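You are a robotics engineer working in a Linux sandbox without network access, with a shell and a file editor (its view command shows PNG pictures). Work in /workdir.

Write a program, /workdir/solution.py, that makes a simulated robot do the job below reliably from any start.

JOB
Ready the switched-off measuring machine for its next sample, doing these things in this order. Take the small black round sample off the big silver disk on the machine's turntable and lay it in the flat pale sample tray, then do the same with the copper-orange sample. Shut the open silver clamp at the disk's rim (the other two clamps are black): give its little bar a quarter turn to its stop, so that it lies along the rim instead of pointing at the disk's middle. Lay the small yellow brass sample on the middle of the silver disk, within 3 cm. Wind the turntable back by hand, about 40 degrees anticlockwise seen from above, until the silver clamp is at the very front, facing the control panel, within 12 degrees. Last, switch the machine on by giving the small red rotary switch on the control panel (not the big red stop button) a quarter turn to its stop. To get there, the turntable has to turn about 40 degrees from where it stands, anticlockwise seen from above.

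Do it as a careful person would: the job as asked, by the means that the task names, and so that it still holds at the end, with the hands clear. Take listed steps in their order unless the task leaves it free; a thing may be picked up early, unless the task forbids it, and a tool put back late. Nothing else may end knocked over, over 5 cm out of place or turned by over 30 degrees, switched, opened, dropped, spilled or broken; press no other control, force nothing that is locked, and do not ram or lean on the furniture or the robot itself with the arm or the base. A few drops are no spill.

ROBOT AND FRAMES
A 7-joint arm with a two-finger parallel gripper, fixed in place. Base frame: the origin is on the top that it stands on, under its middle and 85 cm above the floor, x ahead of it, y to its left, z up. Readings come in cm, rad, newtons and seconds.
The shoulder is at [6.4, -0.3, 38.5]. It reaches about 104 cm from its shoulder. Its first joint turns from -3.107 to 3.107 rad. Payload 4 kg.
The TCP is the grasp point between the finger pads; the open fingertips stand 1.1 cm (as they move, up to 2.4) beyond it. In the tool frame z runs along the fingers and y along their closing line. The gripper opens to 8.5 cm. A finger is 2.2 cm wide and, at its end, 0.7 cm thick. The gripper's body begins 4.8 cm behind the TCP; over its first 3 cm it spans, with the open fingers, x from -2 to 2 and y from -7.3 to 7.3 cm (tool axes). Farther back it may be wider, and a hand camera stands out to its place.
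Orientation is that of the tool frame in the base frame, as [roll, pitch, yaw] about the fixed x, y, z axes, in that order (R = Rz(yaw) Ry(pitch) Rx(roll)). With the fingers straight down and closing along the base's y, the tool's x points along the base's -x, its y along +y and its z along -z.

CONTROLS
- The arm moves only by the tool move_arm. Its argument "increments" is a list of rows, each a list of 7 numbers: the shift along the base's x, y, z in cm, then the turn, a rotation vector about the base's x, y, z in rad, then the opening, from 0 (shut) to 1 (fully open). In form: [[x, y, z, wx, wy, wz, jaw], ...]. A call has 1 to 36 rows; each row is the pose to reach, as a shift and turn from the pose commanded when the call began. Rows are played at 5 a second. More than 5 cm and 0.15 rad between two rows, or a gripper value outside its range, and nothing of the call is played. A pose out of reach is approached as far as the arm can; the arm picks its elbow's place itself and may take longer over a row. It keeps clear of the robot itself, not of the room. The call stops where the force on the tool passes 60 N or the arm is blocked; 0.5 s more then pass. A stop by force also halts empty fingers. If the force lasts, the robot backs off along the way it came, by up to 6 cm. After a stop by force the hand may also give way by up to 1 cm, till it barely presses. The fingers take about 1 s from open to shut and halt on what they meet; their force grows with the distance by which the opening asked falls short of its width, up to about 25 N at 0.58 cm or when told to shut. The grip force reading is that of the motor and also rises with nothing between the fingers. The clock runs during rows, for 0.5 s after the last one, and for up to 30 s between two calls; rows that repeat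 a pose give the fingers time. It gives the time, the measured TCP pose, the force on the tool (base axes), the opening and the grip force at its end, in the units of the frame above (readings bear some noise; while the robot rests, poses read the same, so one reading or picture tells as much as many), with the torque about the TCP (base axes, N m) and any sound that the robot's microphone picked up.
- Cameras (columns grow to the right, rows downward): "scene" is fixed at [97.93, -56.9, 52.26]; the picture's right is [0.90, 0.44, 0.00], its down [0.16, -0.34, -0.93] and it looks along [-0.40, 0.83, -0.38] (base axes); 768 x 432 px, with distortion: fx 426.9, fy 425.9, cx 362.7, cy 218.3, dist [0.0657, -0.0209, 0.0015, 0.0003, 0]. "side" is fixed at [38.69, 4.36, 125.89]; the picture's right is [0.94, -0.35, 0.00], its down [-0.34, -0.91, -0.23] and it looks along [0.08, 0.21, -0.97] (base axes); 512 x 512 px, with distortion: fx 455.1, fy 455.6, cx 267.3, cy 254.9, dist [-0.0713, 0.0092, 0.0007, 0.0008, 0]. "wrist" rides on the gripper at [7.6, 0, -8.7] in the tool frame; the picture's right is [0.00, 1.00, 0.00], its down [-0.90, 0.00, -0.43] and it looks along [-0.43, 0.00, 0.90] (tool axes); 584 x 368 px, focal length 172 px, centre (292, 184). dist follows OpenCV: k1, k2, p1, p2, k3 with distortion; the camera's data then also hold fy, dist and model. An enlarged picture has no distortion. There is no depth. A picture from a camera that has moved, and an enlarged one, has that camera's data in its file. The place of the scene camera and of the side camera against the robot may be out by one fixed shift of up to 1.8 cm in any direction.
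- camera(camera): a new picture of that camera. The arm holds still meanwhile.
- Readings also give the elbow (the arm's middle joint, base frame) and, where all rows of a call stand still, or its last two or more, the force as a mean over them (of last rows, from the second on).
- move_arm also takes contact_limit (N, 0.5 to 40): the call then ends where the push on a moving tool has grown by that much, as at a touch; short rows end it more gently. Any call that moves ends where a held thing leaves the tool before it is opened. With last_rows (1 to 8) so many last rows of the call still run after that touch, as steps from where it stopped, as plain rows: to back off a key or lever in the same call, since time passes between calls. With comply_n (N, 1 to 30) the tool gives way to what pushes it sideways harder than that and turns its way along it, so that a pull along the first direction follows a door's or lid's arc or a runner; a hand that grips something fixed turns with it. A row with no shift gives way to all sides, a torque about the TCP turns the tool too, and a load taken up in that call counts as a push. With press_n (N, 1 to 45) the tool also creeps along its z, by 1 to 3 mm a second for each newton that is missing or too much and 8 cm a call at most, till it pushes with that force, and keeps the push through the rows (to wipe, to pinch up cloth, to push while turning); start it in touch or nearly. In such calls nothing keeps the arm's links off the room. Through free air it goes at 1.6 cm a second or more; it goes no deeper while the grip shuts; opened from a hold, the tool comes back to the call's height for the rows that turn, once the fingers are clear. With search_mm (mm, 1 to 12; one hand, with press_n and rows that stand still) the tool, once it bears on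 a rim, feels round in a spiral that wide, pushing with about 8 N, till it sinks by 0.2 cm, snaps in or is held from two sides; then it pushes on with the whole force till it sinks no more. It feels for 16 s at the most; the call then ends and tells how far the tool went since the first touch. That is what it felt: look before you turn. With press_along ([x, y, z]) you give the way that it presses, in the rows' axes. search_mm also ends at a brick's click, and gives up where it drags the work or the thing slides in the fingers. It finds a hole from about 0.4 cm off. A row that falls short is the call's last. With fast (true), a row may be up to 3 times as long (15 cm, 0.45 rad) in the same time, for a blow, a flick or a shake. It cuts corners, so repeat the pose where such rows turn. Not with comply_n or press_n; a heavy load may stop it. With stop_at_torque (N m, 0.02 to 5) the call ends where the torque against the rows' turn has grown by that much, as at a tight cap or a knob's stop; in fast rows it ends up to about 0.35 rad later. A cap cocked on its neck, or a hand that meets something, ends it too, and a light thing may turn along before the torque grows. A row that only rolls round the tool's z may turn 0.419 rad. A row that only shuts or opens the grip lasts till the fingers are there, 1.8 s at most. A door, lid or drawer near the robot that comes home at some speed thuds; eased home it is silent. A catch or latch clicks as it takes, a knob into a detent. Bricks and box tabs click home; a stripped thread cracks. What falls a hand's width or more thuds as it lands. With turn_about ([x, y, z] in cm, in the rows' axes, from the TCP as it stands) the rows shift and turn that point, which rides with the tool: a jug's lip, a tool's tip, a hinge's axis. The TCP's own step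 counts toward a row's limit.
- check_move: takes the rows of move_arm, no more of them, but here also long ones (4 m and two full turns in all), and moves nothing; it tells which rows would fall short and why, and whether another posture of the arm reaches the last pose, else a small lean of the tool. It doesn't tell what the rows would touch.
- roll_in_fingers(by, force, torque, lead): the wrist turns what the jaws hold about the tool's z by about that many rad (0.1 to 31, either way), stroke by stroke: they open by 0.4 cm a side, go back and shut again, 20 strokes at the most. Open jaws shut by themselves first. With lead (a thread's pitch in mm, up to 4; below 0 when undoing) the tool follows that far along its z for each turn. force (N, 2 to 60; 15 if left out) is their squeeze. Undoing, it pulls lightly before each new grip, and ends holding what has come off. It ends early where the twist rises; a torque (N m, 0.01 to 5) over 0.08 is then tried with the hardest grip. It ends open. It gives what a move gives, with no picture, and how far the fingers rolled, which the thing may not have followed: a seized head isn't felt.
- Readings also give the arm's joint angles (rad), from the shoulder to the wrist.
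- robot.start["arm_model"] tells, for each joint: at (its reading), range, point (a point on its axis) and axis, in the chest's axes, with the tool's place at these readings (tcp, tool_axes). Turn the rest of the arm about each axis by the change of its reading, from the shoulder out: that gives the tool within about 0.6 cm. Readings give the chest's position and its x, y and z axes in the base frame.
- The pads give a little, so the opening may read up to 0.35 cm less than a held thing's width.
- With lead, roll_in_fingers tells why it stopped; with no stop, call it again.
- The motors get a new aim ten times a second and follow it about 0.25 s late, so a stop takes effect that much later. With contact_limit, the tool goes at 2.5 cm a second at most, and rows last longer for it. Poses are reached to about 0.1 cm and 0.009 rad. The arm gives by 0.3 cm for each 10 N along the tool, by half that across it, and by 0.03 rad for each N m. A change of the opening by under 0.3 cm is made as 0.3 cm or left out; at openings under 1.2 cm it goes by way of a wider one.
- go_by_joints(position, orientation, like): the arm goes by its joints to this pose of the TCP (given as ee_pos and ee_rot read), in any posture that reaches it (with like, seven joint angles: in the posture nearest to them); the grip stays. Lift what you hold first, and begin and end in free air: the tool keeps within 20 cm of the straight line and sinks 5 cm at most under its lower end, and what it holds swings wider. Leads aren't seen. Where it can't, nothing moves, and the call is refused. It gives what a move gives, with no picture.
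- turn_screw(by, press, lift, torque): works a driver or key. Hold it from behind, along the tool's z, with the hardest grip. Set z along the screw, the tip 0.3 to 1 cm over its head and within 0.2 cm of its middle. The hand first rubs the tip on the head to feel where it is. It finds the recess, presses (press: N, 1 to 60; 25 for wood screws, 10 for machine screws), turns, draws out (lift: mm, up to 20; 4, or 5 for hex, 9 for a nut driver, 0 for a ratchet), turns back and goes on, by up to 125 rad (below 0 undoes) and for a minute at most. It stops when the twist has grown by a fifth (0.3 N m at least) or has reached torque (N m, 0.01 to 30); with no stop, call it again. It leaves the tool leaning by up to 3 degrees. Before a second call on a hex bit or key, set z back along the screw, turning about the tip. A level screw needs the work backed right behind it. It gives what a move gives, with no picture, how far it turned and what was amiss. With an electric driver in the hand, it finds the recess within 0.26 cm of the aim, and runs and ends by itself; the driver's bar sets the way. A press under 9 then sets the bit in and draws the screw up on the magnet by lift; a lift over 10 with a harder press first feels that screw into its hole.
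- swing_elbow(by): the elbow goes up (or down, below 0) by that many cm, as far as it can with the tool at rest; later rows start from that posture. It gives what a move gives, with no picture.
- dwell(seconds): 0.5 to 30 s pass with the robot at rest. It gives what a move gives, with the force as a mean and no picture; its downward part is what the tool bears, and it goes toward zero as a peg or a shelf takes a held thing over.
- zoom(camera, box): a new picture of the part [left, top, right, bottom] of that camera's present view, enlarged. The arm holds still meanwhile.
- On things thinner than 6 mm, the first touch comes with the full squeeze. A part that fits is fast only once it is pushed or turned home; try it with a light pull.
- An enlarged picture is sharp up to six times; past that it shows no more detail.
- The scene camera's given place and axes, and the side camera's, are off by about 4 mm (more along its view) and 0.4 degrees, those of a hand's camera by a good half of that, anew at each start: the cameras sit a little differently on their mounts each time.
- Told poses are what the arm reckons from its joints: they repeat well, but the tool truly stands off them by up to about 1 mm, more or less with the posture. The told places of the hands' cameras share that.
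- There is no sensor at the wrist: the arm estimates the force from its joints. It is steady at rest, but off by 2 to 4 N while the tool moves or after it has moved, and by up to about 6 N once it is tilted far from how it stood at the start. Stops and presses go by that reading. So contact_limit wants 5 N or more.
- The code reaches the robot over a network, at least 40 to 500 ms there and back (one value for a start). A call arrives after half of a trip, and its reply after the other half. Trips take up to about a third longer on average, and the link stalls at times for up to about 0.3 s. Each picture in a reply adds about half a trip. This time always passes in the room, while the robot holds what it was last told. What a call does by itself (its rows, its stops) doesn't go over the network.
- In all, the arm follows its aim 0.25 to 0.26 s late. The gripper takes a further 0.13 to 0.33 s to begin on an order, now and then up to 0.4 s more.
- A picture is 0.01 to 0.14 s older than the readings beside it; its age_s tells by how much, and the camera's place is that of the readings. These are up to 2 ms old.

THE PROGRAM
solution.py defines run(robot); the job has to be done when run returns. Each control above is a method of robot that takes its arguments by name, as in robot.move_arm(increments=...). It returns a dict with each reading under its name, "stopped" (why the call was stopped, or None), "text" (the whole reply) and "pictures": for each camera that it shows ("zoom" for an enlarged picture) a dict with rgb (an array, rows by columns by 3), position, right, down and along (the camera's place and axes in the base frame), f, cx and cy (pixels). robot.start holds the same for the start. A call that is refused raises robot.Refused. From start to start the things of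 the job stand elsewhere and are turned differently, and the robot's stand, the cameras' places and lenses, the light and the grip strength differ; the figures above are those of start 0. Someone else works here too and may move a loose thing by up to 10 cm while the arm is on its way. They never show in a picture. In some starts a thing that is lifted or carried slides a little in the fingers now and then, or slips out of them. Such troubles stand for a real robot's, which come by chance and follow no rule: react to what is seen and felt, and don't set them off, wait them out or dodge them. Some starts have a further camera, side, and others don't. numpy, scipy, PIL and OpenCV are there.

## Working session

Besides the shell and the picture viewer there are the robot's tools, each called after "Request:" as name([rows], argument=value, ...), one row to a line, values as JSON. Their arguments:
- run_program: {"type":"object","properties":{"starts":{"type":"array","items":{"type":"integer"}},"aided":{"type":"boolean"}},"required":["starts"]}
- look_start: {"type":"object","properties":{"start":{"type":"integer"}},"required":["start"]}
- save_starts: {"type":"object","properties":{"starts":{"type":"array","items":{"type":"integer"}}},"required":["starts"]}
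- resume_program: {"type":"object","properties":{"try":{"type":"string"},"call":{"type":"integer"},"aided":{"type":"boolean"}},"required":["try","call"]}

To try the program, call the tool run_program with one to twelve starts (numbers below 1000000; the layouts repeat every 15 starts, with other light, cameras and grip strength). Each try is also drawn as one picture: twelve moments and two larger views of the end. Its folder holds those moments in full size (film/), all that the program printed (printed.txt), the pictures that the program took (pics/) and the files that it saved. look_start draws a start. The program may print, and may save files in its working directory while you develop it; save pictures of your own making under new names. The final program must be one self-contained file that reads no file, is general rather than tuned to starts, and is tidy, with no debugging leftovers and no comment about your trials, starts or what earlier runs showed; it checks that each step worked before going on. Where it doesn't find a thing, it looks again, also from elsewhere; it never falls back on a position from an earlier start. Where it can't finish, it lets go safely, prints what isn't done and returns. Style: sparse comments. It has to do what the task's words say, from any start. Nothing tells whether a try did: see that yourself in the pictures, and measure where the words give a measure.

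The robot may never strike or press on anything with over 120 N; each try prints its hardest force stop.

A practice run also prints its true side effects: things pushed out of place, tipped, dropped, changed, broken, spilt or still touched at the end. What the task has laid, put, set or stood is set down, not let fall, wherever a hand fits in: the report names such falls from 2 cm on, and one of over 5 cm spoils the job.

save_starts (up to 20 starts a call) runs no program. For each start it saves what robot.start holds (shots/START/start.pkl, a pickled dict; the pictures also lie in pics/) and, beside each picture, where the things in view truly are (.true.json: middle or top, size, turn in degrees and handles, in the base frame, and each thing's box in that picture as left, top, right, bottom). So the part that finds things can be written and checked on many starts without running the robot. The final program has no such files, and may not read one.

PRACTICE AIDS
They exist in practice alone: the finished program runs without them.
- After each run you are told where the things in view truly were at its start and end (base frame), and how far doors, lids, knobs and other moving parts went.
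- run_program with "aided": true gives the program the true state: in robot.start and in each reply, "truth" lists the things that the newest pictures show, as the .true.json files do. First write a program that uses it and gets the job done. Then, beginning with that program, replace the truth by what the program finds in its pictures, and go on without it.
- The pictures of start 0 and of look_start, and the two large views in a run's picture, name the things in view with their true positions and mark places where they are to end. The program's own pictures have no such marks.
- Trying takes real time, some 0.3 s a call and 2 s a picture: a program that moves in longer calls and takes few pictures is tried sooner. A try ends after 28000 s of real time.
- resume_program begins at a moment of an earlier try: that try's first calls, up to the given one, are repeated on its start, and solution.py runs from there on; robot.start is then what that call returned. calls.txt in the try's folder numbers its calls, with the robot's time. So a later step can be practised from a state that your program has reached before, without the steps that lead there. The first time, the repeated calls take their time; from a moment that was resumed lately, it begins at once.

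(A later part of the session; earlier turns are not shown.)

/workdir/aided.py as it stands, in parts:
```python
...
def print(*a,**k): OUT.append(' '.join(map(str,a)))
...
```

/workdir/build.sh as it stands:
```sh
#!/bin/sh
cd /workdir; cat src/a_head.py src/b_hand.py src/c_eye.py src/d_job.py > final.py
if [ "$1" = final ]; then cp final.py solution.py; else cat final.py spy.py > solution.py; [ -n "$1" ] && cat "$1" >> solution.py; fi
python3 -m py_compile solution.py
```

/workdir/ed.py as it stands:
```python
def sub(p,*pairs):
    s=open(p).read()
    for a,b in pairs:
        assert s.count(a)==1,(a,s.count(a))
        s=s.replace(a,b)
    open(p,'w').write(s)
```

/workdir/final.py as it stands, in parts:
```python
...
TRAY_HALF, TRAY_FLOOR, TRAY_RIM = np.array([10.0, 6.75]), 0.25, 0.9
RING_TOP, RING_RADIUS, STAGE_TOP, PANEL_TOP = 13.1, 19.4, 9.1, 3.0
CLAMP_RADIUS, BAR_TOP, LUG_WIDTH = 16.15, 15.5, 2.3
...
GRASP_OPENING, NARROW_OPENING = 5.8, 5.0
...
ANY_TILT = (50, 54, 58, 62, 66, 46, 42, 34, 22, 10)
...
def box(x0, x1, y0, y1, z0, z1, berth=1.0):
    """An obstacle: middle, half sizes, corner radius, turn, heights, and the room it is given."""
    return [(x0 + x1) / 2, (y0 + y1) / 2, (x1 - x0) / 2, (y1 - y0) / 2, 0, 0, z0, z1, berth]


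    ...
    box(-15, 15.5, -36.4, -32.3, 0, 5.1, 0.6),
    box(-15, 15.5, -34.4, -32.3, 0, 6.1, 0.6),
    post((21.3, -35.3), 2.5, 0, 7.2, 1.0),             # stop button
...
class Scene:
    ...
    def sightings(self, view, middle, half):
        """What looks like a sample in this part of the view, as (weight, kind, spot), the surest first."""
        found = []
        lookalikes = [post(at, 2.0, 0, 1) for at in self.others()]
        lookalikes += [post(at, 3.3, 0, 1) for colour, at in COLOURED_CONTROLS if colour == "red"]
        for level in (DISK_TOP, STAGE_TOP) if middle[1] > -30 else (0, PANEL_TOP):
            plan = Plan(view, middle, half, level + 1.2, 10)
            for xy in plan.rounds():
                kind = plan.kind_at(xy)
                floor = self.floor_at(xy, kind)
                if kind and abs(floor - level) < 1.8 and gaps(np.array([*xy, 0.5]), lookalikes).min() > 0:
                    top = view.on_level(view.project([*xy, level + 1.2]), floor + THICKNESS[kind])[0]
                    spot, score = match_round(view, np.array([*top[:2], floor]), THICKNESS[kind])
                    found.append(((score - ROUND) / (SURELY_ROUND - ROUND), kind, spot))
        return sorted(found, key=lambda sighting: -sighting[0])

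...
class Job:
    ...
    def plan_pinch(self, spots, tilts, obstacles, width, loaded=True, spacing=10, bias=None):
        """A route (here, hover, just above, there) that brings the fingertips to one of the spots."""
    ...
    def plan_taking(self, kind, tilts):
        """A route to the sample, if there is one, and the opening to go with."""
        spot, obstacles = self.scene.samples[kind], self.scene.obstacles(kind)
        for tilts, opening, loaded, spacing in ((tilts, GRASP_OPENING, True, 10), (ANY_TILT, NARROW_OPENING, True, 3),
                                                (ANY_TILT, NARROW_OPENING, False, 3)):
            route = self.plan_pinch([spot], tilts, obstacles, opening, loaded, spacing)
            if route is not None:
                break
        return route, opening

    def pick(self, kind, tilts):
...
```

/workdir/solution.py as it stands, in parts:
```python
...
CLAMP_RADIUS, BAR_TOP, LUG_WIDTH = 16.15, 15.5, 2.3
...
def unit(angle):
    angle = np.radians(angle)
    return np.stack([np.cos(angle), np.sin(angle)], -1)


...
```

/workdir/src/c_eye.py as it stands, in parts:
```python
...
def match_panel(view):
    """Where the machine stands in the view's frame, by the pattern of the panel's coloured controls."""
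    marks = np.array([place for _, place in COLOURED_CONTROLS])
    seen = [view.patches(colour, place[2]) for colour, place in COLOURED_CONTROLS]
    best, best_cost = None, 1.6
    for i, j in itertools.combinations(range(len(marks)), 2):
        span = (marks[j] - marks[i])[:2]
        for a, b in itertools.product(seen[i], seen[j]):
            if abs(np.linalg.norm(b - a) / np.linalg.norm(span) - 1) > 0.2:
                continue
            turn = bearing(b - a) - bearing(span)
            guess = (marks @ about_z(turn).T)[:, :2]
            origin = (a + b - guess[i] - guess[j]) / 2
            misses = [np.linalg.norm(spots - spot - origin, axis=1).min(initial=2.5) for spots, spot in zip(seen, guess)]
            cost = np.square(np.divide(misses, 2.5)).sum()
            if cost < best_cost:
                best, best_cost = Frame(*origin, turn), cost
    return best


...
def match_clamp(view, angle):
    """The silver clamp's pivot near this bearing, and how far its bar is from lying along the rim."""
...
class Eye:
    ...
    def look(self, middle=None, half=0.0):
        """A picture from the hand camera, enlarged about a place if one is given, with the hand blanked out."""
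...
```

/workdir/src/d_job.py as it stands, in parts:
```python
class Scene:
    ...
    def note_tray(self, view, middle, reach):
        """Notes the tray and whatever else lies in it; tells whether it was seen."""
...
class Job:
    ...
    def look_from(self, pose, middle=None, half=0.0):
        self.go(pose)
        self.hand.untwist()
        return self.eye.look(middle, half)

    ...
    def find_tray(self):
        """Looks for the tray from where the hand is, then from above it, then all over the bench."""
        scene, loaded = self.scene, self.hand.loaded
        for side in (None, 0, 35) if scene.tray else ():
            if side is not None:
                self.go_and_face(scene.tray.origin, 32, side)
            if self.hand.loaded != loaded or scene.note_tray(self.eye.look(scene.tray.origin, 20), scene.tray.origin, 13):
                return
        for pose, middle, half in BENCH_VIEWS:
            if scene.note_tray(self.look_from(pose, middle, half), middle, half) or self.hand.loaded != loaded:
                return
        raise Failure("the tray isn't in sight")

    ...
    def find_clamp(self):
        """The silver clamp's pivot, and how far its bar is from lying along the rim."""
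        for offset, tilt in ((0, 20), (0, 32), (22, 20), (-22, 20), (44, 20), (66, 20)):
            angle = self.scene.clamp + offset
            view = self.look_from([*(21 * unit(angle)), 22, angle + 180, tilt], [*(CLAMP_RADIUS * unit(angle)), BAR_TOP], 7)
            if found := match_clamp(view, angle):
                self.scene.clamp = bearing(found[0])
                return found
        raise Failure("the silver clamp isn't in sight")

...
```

Request:
run_program(starts=[70,72,73,74], aided=true)

```text
start 70: the program ran to its end; ended at 325 s after 147 calls; force stops 0; side effects: sample graphite doesn't lie flat; graphite sample was let fall 4 cm into its place; picture: runs/025_start70/film.png
truly, at the start (base frame, cm): graphite sample middle [36.8, 60.0, 15.5], turned 0.0 degrees; sample tray middle [76.5, 19.7, 0.5], turned 90.0 degrees; copper sample middle [30.2, 53.6, 15.3], turned -54.0 degrees; front disk clamp middle [25.9, 48.1, 15.2], turned to 90.0 degrees (shut 0.0, open 90.0); brass sample middle [64.5, -4.2, 0.6], turned 57.0 degrees; middle of the circular disk top [36.8, 60.0, 14.8], turned -40.0 degrees; turntable middle [36.8, 60.0, 11.2], turned to -40.0 degrees (shut 0.0, open 360.0); mains switch middle [14.5, 25.7, 4.0], turned to 0.0 degrees (shut 0.0, open 90.0); arm head middle [17.0, 65.3, 44.2], slid to 0.0 (shut 0.0, open 7.2); black sensor lead middle [45.0, 58.0, 38.5]; black trigger lead middle [20.5, 63.0, 59.9]; black filter lead middle [45.6, 59.2, 39.1]; grey probe lead middle [19.9, 64.1, 63.9]; grey shutter lead middle [19.8, 65.4, 63.2]; sensor drum middle [51.0, 59.7, 29.1], turned to 0.0 degrees (shut 0.0, open 10.0); second belt pulley middle [14.4, 49.8, 11.3], turned to 358.1 degrees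 (shut 0.0, open 360.0)
truly, at the end (base frame, cm): graphite sample middle [29.2, 30.2, 3.1], turned 52.0 degrees; sample tray middle [76.5, 19.7, 0.5], turned 90.0 degrees; copper sample middle [76.6, 23.8, 0.8], turned -140.0 degrees; front disk clamp middle [25.9, 48.1, 15.2], turned to 90.0 degrees (shut 0.0, open 90.0); brass sample middle [36.9, 60.3, 15.4], turned 136.0 degrees; middle of the circular disk top [36.8, 60.0, 14.8], turned -40.0 degrees; turntable middle [36.8, 60.0, 11.2], turned to -40.0 degrees (shut 0.0, open 360.0); mains switch middle [14.5, 25.7, 4.0], turned to 0.0 degrees (shut 0.0, open 90.0); jog right key middle [37.2, 17.2, 3.5], slid to -0.0 (shut 0.0, open 0.2); jog down key middle [33.6, 15.4, 3.5], slid to -0.0 (shut 0.0, open 0.2); jog up key middle [33.6, 19.3, 3.5], slid to -0.0 (shut 0.0, open 0.2); home key middle [43.5, 16.8, 3.5], slid to -0.0 (shut 0.0, open 0.2); jog left key middle [30.0, 17.2, 3.5], slid to -0.0 (shut 0.0, open 0.2); zero key middle [48.5, 16.8, 3.5], slid to -0.0 (shut 0.0, open 0.2); speed dial middle [23.8, 18.7, 4.0], turned to 60.0 degrees (shut 0.0, open 120.0); measure key middle [53.5, 16.8, 3.5], slid to -0.0 (shut 0.0, open 0.2)
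truly, parts that move: front disk clamp turns from 0 (shut) to 90 (open) degrees: 90 at the start, 90 to 90 on the way, 90 at the end; turntable turns from 0 (shut) to 360 (open) degrees: -40 at the start, -40 to -40 on the way, -40 at the end; mains switch turns from 0 (shut) to 90 (open) degrees: 0 at the start, 0 to 0 on the way, 0 at the end; arm head slides from 0 (shut) to 72 (open) mm: 0 at the start, 0 to 0 on the way, 0 at the end; sensor drum turns from 0 (shut) to 10 (open) degrees: 0 at the start, 0 to 0 on the way, 0 at the end; second belt pulley turns from 0 (shut) to 360 (open) degrees: 358.1 at the start, 358.1 to 358.1 on the way, 358.1 at the end; jog right key slides from 0 (shut) to 2 (open) mm: -0 at the start, -0 to -0 on the way, -0 at the end; jog down key slides from 0 (shut) to 2 (open) mm: -0 at the start, -0 to -0 on the way, -0 at the end
black LOST the black sample isn't in sight [ -2.6 -32.7   7. ] 0
  found copper [ -5.6 -23.    9.1] true [ -5.4 -22.8   9.6] 0
copper ok
  found brass [  0.5 -39.9   3.8] true [  0.7 -39.6   4. ] 11
brass ok

start 72: the program ran to its end; ended at 323 s after 158 calls; force stops 0; side effects: none; picture: runs/025_start72/film.png
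truly, at the start (base frame, cm): graphite sample middle [36.8, 60.0, 15.5], turned 0.0 degrees; sample tray middle [85.4, -1.0, 0.5], turned 96.0 degrees; copper sample middle [28.9, 65.6, 15.3], turned 176.0 degrees; front disk clamp middle [25.9, 48.1, 15.2], turned to 90.0 degrees (shut 0.0, open 90.0); brass sample middle [47.8, -7.9, 0.6], turned -43.0 degrees; middle of the circular disk top [36.8, 60.0, 14.8], turned -40.0 degrees; turntable middle [36.8, 60.0, 11.2], turned to -40.0 degrees (shut 0.0, open 360.0); mains switch middle [14.5, 25.7, 4.0], turned to 0.0 degrees (shut 0.0, open 90.0); black sensor lead middle [45.0, 58.0, 38.5]; arm head middle [17.0, 65.3, 44.2], slid to 0.0 (shut 0.0, open 7.2); black filter lead middle [45.6, 59.2, 39.1]; black trigger lead middle [20.5, 63.0, 59.9]; grey probe lead middle [19.9, 64.1, 63.9]; grey shutter lead middle [19.8, 65.4, 63.2]; sensor drum middle [51.0, 59.7, 29.1], turned to 0.0 degrees (shut 0.0, open 10.0); second belt pulley middle [14.4, 49.8, 11.3], turned to 358.1 degrees (shut 0.0, open 360.0)
truly, at the end (base frame, cm): graphite sample middle [83.3, 0.8, 1.0], turned -116.0 degrees; sample tray middle [85.4, -1.0, 0.5], turned 96.0 degrees; copper sample middle [87.7, 3.3, 0.8], turned 152.0 degrees; front disk clamp middle [25.9, 48.1, 15.2], turned to 90.0 degrees (shut 0.0, open 90.0); brass sample middle [37.0, 59.8, 15.4], turned 36.0 degrees; middle of the circular disk top [36.8, 60.0, 14.8], turned -40.0 degrees; turntable middle [36.8, 60.0, 11.2], turned to -40.0 degrees (shut 0.0, open 360.0); mains switch middle [14.5, 25.7, 4.0], turned to 0.0 degrees (shut 0.0, open 90.0); jog right key middle [37.2, 17.2, 3.5], slid to -0.0 (shut 0.0, open 0.2); jog down key middle [33.6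, 15.4, 3.5], slid to -0.0 (shut 0.0, open 0.2); jog up key middle [33.6, 19.3, 3.5], slid to -0.0 (shut 0.0, open 0.2); home key middle [43.5, 16.8, 3.5], slid to -0.0 (shut 0.0, open 0.2); jog left key middle [30.0, 17.2, 3.5], slid to -0.0 (shut 0.0, open 0.2); zero key middle [48.5, 16.8, 3.5], slid to -0.0 (shut 0.0, open 0.2); speed dial middle [23.8, 18.7, 4.0], turned to 60.0 degrees (shut 0.0, open 120.0); measure key middle [53.5, 16.8, 3.5], slid to -0.0 (shut 0.0, open 0.2)
truly, parts that move: front disk clamp turns from 0 (shut) to 90 (open) degrees: 90 at the start, 90 to 90 on the way, 90 at the end; turntable turns from 0 (shut) to 360 (open) degrees: -40 at the start, -40 to -40 on the way, -40 at the end; mains switch turns from 0 (shut) to 90 (open) degrees: 0 at the start, 0 to 0 on the way, 0 at the end; arm head slides from 0 (shut) to 72 (open) mm: 0 at the start, 0 to 0 on the way, 0 at the end; sensor drum turns from 0 (shut) to 10 (open) degrees: 0 at the start, 0 to 0 on the way, 0 at the end; second belt pulley turns from 0 (shut) to 360 (open) degrees: 358.1 at the start, 358.1 to 358.1 on the way, 358.1 at the end; jog right key slides from 0 (shut) to 2 (open) mm: -0 at the start, -0 to -0 on the way, -0 at the end; jog down key slides from 0 (shut) to 2 (open) mm: -0 at the start, -0 to -0 on the way, -0 at the end
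  found black [ -6.4 -29.9   2.4] true [ -6.4 -29.7   3.1] 172
black ok
  found copper [  2.8 -42.    3. ] true [  2.8 -42.    3.9] 13
copper ok
brass ok

start 73: the program ran to its end; ended at 361 s after 180 calls; force stops 0; side effects: none; picture: runs/025_start73/film.png
truly, at the start (base frame, cm): graphite sample middle [60.0, -36.8, 15.5], turned -90.0 degrees; sample tray middle [8.5, -88.9, 0.5], turned 119.0 degrees; copper sample middle [68.0, -34.9, 15.3], turned -65.0 degrees; front disk clamp middle [48.1, -25.9, 15.2], turned to 90.0 degrees (shut 0.0, open 90.0); brass sample middle [3.0, -44.2, 0.6], turned -139.0 degrees; middle of the circular disk top [60.0, -36.8, 14.8], turned -130.0 degrees; turntable middle [60.0, -36.8, 11.2], turned to -40.0 degrees (shut 0.0, open 360.0); mains switch middle [25.7, -14.5, 4.0], turned to 0.0 degrees (shut 0.0, open 90.0); home key middle [16.8, -43.5, 3.5], slid to -0.0 (shut 0.0, open 0.2); zero key middle [16.8, -48.5, 3.5], slid to -0.0 (shut 0.0, open 0.2); jog right key middle [17.2, -37.2, 3.5], slid to -0.0 (shut 0.0, open 0.2); measure key middle [16.8, -53.5, 3.5], slid to -0.0 (shut 0.0, open 0.2); jog down key middle [15.4, -33.6, 3.5], slid to -0.0 (shut 0.0, open 0.2); jog up key middle [19.3, -33.6, 3.5], slid to -0.0 (shut 0.0, open 0.2); scan key middle [16.8, -58.5, 3.5], slid to -0.0 (shut 0.0, open 0.2); emergency stop middle [24.7, -57.8, 5.5], slid to -0.0 (shut 0.0, open 0.6)
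truly, at the end (base frame, cm): graphite sample middle [6.9, -86.3, 1.0], turned 163.0 degrees; sample tray middle [8.5, -88.9, 0.5], turned 119.0 degrees; copper sample middle [7.6, -81.7, 0.8], turned -132.0 degrees; front disk clamp middle [48.1, -25.9, 15.2], turned to 90.0 degrees (shut 0.0, open 90.0); brass sample middle [60.0, -36.8, 15.4], turned -101.0 degrees; middle of the circular disk top [60.0, -36.8, 14.8], turned -130.0 degrees; turntable middle [60.0, -36.8, 11.2], turned to -40.0 degrees (shut 0.0, open 360.0); mains switch middle [25.7, -14.5, 4.0], turned to 0.0 degrees (shut 0.0, open 90.0); jog right key middle [17.2, -37.2, 3.5], slid to -0.0 (shut 0.0, open 0.2); jog down key middle [15.4, -33.6, 3.5], slid to -0.0 (shut 0.0, open 0.2); jog up key middle [19.3, -33.6, 3.5], slid to -0.0 (shut 0.0, open 0.2); jog left key middle [17.2, -30.0, 3.5], slid to -0.0 (shut 0.0, open 0.2); home key middle [16.8, -43.5, 3.5], slid to -0.0 (shut 0.0, open 0.2); zero key middle [16.8, -48.5, 3.5], slid to -0.0 (shut 0.0, open 0.2); speed dial middle [18.7, -23.8, 4.0], turned to 60.0 degrees (shut 0.0, open 120.0); measure key middle [16.8, -53.5, 3.5], slid to -0.0 (shut 0.0, open 0.2)
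truly, parts that move: front disk clamp turns from 0 (shut) to 90 (open) degrees: 90 at the start, 90 to 90 on the way, 90 at the end; turntable turns from 0 (shut) to 360 (open) degrees: -40 at the start, -40 to -40 on the way, -40 at the end; mains switch turns from 0 (shut) to 90 (open) degrees: 0 at the start, 0 to 0 on the way, 0 at the end; home key slides from 0 (shut) to 2 (open) mm: -0 at the start, -0 to -0 on the way, -0 at the end; zero key slides from 0 (shut) to 2 (open) mm: -0 at the start, -0 to -0 on the way, -0 at the end; jog right key slides from 0 (shut) to 2 (open) mm: -0 at the start, -0 to -0 on the way, -0 at the end; measure key slides from 0 (shut) to 2 (open) mm: -0 at the start, -0 to -0 on the way, -0 at the end; jog down key slides from 0 (shut) to 2 (open) mm: -0 at the start, -0 to -0 on the way, -0 at the end
  found black [ -3.7 -21.7   9.1] true [ -3.8 -21.3   9.8] 180
black ok
  found copper [ -0.3 -39.9   3.8] true [ -0.3 -39.6   3.9] 11
copper ok
  found brass [  2.2 -41.    3. ] true [  2.2 -40.9   4. ] 14
  found brass [  2.3 -41.1   3. ] true [  2.2 -40.9   4. ] 14
  found brass [  2.2 -41.    3. ] true [  2.2 -40.9   4. ] 14
  found brass [  2.2 -41.    3. ] true [  2.2 -40.9   4. ] 14
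  found brass [  2.2 -41.    3. ] true [  2.2 -40.9   4. ] 14
brass ok

start 74: the program ran to its end; ended at 280 s after 134 calls; force stops 0; side effects: none; picture: runs/025_start74/film.png
truly, at the start (base frame, cm): graphite sample middle [72.0, 12.9, 15.5], turned -45.0 degrees; sample tray middle [72.7, -43.2, 0.5], turned -45.0 degrees; copper sample middle [65.6, 19.4, 15.3], turned -157.0 degrees; front disk clamp middle [55.8, 12.2, 15.2], turned to 90.0 degrees (shut 0.0, open 90.0); brass sample middle [55.0, -64.5, 0.6], turned 178.0 degrees; middle of the circular disk top [72.0, 12.9, 14.8], turned -85.0 degrees; turntable middle [72.0, 12.9, 11.2], turned to -40.0 degrees (shut 0.0, open 360.0); mains switch middle [32.0, 4.4, 4.0], turned to 0.0 degrees (shut 0.0, open 90.0)
truly, at the end (base frame, cm): graphite sample middle [75.1, -45.7, 1.0], turned -97.0 degrees; sample tray middle [72.7, -43.2, 0.5], turned -45.0 degrees; copper sample middle [72.6, -40.4, 0.8], turned -156.0 degrees; front disk clamp middle [55.8, 12.2, 15.2], turned to 90.0 degrees (shut 0.0, open 90.0); brass sample middle [72.1, 13.0, 15.4], turned -102.0 degrees; middle of the circular disk top [72.0, 12.9, 14.8], turned -85.0 degrees; turntable middle [72.0, 12.9, 11.2], turned to -40.0 degrees (shut 0.0, open 360.0); mains switch middle [32.0, 4.4, 4.0], turned to 0.0 degrees (shut 0.0, open 90.0); jog right key middle [42.0, -17.7, 3.5], slid to -0.0 (shut 0.0, open 0.2); jog down key middle [38.2, -16.4, 3.5], slid to -0.0 (shut 0.0, open 0.2); jog up key middle [40.9, -13.6, 3.5], slid to -0.0 (shut 0.0, open 0.2); home key middle [46.2, -22.4, 3.5], slid to -0.0 (shut 0.0, open 0.2); jog left key middle [36.9, -12.6, 3.5], slid to -0.0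 (shut 0.0, open 0.2); zero key middle [49.7, -25.9, 3.5], slid to -0.0 (shut 0.0, open 0.2); speed dial middle [33.6, -7.1, 4.0], turned to 60.0 degrees (shut 0.0, open 120.0); measure key middle [53.3, -29.5, 3.5], slid to -0.0 (shut 0.0, open 0.2)
truly, parts that move: front disk clamp turns from 0 (shut) to 90 (open) degrees: 90 at the start, 90 to 90 on the way, 90 at the end; turntable turns from 0 (shut) to 360 (open) degrees: -40 at the start, -40 to -40 on the way, -40 at the end; mains switch turns from 0 (shut) to 90 (open) degrees: 0 at the start, 0 to 0 on the way, 0 at the end; jog right key slides from 0 (shut) to 2 (open) mm: -0 at the start, -0 to -0 on the way, -0 at the end; jog down key slides from 0 (shut) to 2 (open) mm: -0 at the start, -0 to -0 on the way, -0 at the end; jog up key slides from 0 (shut) to 2 (open) mm: -0 at the start, -0 to -0 on the way, -0 at the end; jog left key slides from 0 (shut) to 2 (open) mm: -0 at the start, -0 to -0 on the way, -0 at the end; home key slides from 0 (shut) to 2 (open) mm: -0 at the start, -0 to -0 on the way, -0 at the end
  found black [  0.1 -38.5   4.1] true [  0.2 -38.1   4.5] 25
black ok
  found copper [ -1.8 -29.9   2.4] true [ -1.6 -30.    3.2] 10
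copper ok
  found brass [  0.1 -39.8   3.8] true [  0.3 -39.7   4. ] 11
brass ok
```

```bash
cd /workdir && sed -n 8,42p runs/025_start70/log.txt | cut -c1-170 | grep -v "sightings -> ()"; echo; grep -A40 "find_sample brass" runs/025_start73/log.txt | cut -c1-170 | tail -48 | head -36
```

```text
 find_clamp -> ([-10.96 -12.12],90.34) #18 t=33.7 (2.8s)
  sightings -> ((1.49,black,[-0.09 -0.1  14.8 ]),(1.21,copper,[-6.66 -6.57 14.8 ])) #22 t=43.4 (0.2s)
 find_sample copper [ 0.   0.  14.8] -> [-6.66 -6.57 14.8 ] #22 t=43.4 (4.7s)
survey -> None #22 t=43.4 (13.0s)
  sightings -> ((1.51,black,[-0.1  -0.13 14.8 ]),(1.29,copper,[-6.65 -6.56 14.8 ])) #25 t=46.4 (0.2s)
 find_sample black [ 0.   0.  14.8] -> [-0.1  -0.13 14.8 ] #25 t=46.4 (2.1s)
  plan_pinch -> [-0.05 -1.14 17.23 92.95 50.  ] #25 t=46.4 (0.2s)
    round [-0.07 -0.14 14.8 ] 0.62
    round [-0.07 -0.21 14.8 ] 0.73
 pick black -> True #32 t=60.0 (7.7s)
   STOP 33 move_arm TEST DROP [  1.75 -40.3    8.6 ] 0.0 67.5
  sightings -> ((2.16,brass,[ 27.63 -64.19   0.  ]),(-0.12,brass,[ 21.19 -44.67   3.8 ])) #43 t=94.5 (0.8s)
  sightings -> ((0.11,brass,[ 21.63 -43.31   3.8 ])) #47 t=100.3 (0.5s)
  sightings -> ((2.29,brass,[ 27.64 -64.09   0.  ])) #49 t=103.5 (0.4s)
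  sightings -> ((2.14,brass,[ 27.57 -64.13   0.  ]),(-0.05,brass,[ 20.59 -44.45   3.8 ])) #52 t=111.3 (1.6s)
  sightings -> ((1.20,copper,[-6.64 -6.6  14.8 ])) #58 t=120.3 (0.2s)
  sightings -> ((1.60,copper,[-6.63 -6.57 14.8 ])) #61 t=126.3 (0.2s)
  sightings -> ((1.82,copper,[-6.68 -6.63 14.8 ])) #64 t=139.5 (0.2s)
  sightings -> ((1.57,copper,[-6.66 -6.62 14.8 ])) #66 t=141.6 (0.2s)
  sightings -> ((1.21,copper,[-6.67 -6.54 14.8 ])) #70 t=155.9 (0.2s)
 find_sample copper [-6.66 -6.62 14.8 ] -> [-6.67 -6.54 14.8 ] #70 t=155.9 (6.8s)
  plan_pinch -> [ -6.39  -7.51  17.23 105.83  50.  ] #70 t=155.9 (0.2s)
    round [-6.69 -6.58 14.8 ] 0.77
    round [-6.67 -6.57 14.8 ] 0.64
 pick copper -> True #77 t=169.2 (7.8s)
   STOP 78 move_arm TEST DROP [ -4.93 -27.92  12.54] 0.0 174.9
  sightings -> ((1.40,copper,[ -5.58 -23.02   9.1 ])) #81 t=179.6 (0.7s)
 find_sample copper [ -5.43 -27.05   0.  ] -> [ -5.58 -23.02   9.1 ] #81 t=179.6 (3.5s)
  plan_pinch -> [ -4.99 -23.84  11.53 125.84  50.  ] #81 t=179.6 (0.2s)
    round [ -5.61 -23.1    9.1 ] 0.81

 find_sample brass [  7.3  -57.04   0.  ] -> [  7.35 -57.02   0.  ] #127 t=260.7 (2.8s)
  plan_pinch -> [  7.19 -57.68   2.55  76.02  42.  ] #127 t=260.7 (0.2s)
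    round [  7.3  -57.08   0.  ] 0.84
    round [  7.36 -57.06   0.  ] 0.92
 pick brass -> True #134 t=275.8 (6.3s)
   STOP 135 move_arm TEST DROP [ -1.68 -34.04  10.17] 0.0 281.4
  sightings -> ((0.82,brass,[  2.27 -41.15   3.  ])) #138 t=286.2 (0.2s)
  sightings -> ((1.26,brass,[  2.23 -40.96   3.  ])) #141 t=292.8 (0.3s)
 find_sample brass [ -1.68 -33.36   0.  ] -> [  2.23 -40.96   3.  ] #141 t=292.8 (6.3s)
  plan_pinch -> None #141 t=292.8 (0.3s)
  plan_pinch -> None #141 t=292.8 (0.6s)
  plan_pinch -> None #141 t=292.8 (0.3s)
 pick brass -> False #141 t=292.8 (1.2s)
  sightings -> ((1.32,brass,[  2.25 -41.05   3.  ])) #145 t=301.0 (0.3s)
 find_sample brass [  2.23 -40.96   3.  ] -> [  2.25 -41.05   3.  ] #145 t=301.0 (4.0s)
  plan_pinch -> None #145 t=301.0 (0.2s)
  plan_pinch -> None #145 t=301.0 (0.6s)
  plan_pinch -> None #145 t=301.0 (0.3s)
 pick brass -> False #145 t=301.0 (1.2s)
  sightings -> ((1.37,brass,[  2.22 -41.05   3.  ])) #148 t=305.2 (0.3s)
 find_sample brass [  2.25 -41.05   3.  ] -> [  2.22 -41.05   3.  ] #148 t=305.2 (2.3s)
  plan_pinch -> None #148 t=305.2 (0.2s)
  plan_pinch -> None #148 t=305.2 (0.6s)
  plan_pinch -> None #148 t=305.2 (0.3s)
 pick brass -> False #148 t=305.2 (1.2s)
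  sightings -> ((1.39,brass,[  2.24 -41.03   3.  ])) #151 t=309.5 (0.3s)
 find_sample brass [  2.22 -41.05   3.  ] -> [  2.24 -41.03   3.  ] #151 t=309.5 (2.2s)
  plan_pinch -> None #151 t=309.5 (0.2s)
  plan_pinch -> None #151 t=309.5 (0.6s)
  plan_pinch -> None #151 t=309.5 (0.5s)
 pick brass -> False #151 t=309.5 (1.3s)
  sightings -> ((1.38,brass,[  2.22 -40.99   3.  ])) #154 t=313.9 (0.3s)
 find_sample brass [  2.24 -41.03   3.  ] -> [  2.22 -40.99   3.  ] #154 t=313.9 (2.3s)
  plan_pinch -> None #154 t=313.9 (0.2s)
  plan_pinch -> None #154 t=313.9 (0.6s)
  plan_pinch -> [  1.99 -41.24   5.62  46.39  34.  ] #154 t=313.9 (0.3s)
```

```bash
cd /workdir && python3 - <<'E'
from ed import sub
sub('src/a_head.py',
("box(-15, 15.5, -34.4, -32.3, 0, 6.1, 0.6)","box(-15, 15.5, -34.4, -32.3, 0, DISPLAY_TOP, 0.6)"),
("RING_TOP, RING_RADIUS, STAGE_TOP, PANEL_TOP = 13.1, 19.4, 9.1, 3.0","RING_TOP, RING_RADIUS = 13.1, 19.4\nSTAGE_TOP, DISPLAY_TOP, PANEL_TOP = 9.1, 6.2, 3.0"))
sub('src/d_job.py',
("else (0, PANEL_TOP):","else (0, PANEL_TOP, DISPLAY_TOP):"),
('''        for tilts, opening, loaded, spacing in ((tilts, GRASP_OPENING, True, 10), (ANY_TILT, NARROW_OPENING, True, 3),
                                                (ANY_TILT, NARROW_OPENING, False, 3)):
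            route = self.plan_pinch([spot], tilts, obstacles, opening, loaded, spacing)
            if route is not None:
                break
        return route, opening
''','''        if (route := self.plan_pinch([spot], tilts, obstacles, GRASP_OPENING)) is not None:
            return route, GRASP_OPENING
        for rise, loaded in itertools.product((0, 0.7), (True, False)):  # it may be leaning on something
            route = self.plan_pinch([spot + [0, 0, rise]], ANY_TILT, obstacles, NARROW_OPENING, loaded, spacing=3)
            if route is not None:
                break
        return route, NARROW_OPENING
'''))
E
./build.sh final; awk 'length>120{print FILENAME":"FNR": "length}' src/*.py; python3 -m pyflakes final.py 2>&1 | head; python3 - <<'E'
import re,collections
s=open('/workdir/final.py').read()
c=collections.Counter(re.findall(r'[A-Za-z_]\w*',s))
names=set(re.findall(r'def (\w+)',s))|set(re.findall(r'\b[A-Z][A-Z_]{2,}\b',s))
print([n for n in names if c[n]<2])
E
```

```text
src/c_eye.py:203: 121
src/d_job.py:164: 122
src/d_job.py:370: 124
python3.13: No module named pyflakes
['INTER_LINEAR', 'TCP', 'INTER_NEAREST', 'CC_STAT_AREA', 'BORDER_REPLICATE', 'run', 'BORDER_CONSTANT']
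```

```bash
cd /workdir && python3 - <<'E'
from ed import sub
sub('src/c_eye.py',
("""            misses = [np.linalg.norm(spots - spot - origin, axis=1).min(initial=2.5) for spots, spot in zip(seen, guess)]
""","""            misses = [np.linalg.norm(spots - at - origin, axis=1).min(initial=2.5) for spots, at in zip(seen, guess)]
"""))
sub('src/d_job.py',
("""            if self.hand.loaded != loaded or scene.note_tray(self.eye.look(scene.tray.origin, 20), scene.tray.origin, 13):
                return
""","""            middle = scene.tray.origin
            if self.hand.loaded != loaded or scene.note_tray(self.eye.look(middle, 20), middle, 13):
                return
"""),
("""            view = self.look_from([*(21 * unit(angle)), 22, angle + 180, tilt], [*(CLAMP_RADIUS * unit(angle)), BAR_TOP], 7)
            if found := match_clamp(view, angle):
""","""            pose = [*(21 * unit(angle)), 22, angle + 180, tilt]
            if found := match_clamp(self.look_from(pose, [*(CLAMP_RADIUS * unit(angle)), BAR_TOP], 7), angle):
"""))
E
./build.sh final; awk 'length>120{print FILENAME":"FNR": "length}' src/*.py; grep -nE "open\(|pickle|import |print\(" solution.py; wc -l solution.py; md5sum solution.py
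```

```text
8:import contextlib
9:import copy
10:import itertools
12:import cv2
13:import numpy as np
14:from scipy import ndimage
15:from scipy.optimize import least_squares, minimize
16:from scipy.spatial.transform import Rotation
1166:        print(f"Stopped: {trouble}. Not done: {'; '.join(name for name, _ in steps)}.")
1170:        print(f"The hand couldn't withdraw: {trouble}.")
1170 solution.py
a5f3b03e8475788474dd949b846fa0d4  solution.py
```

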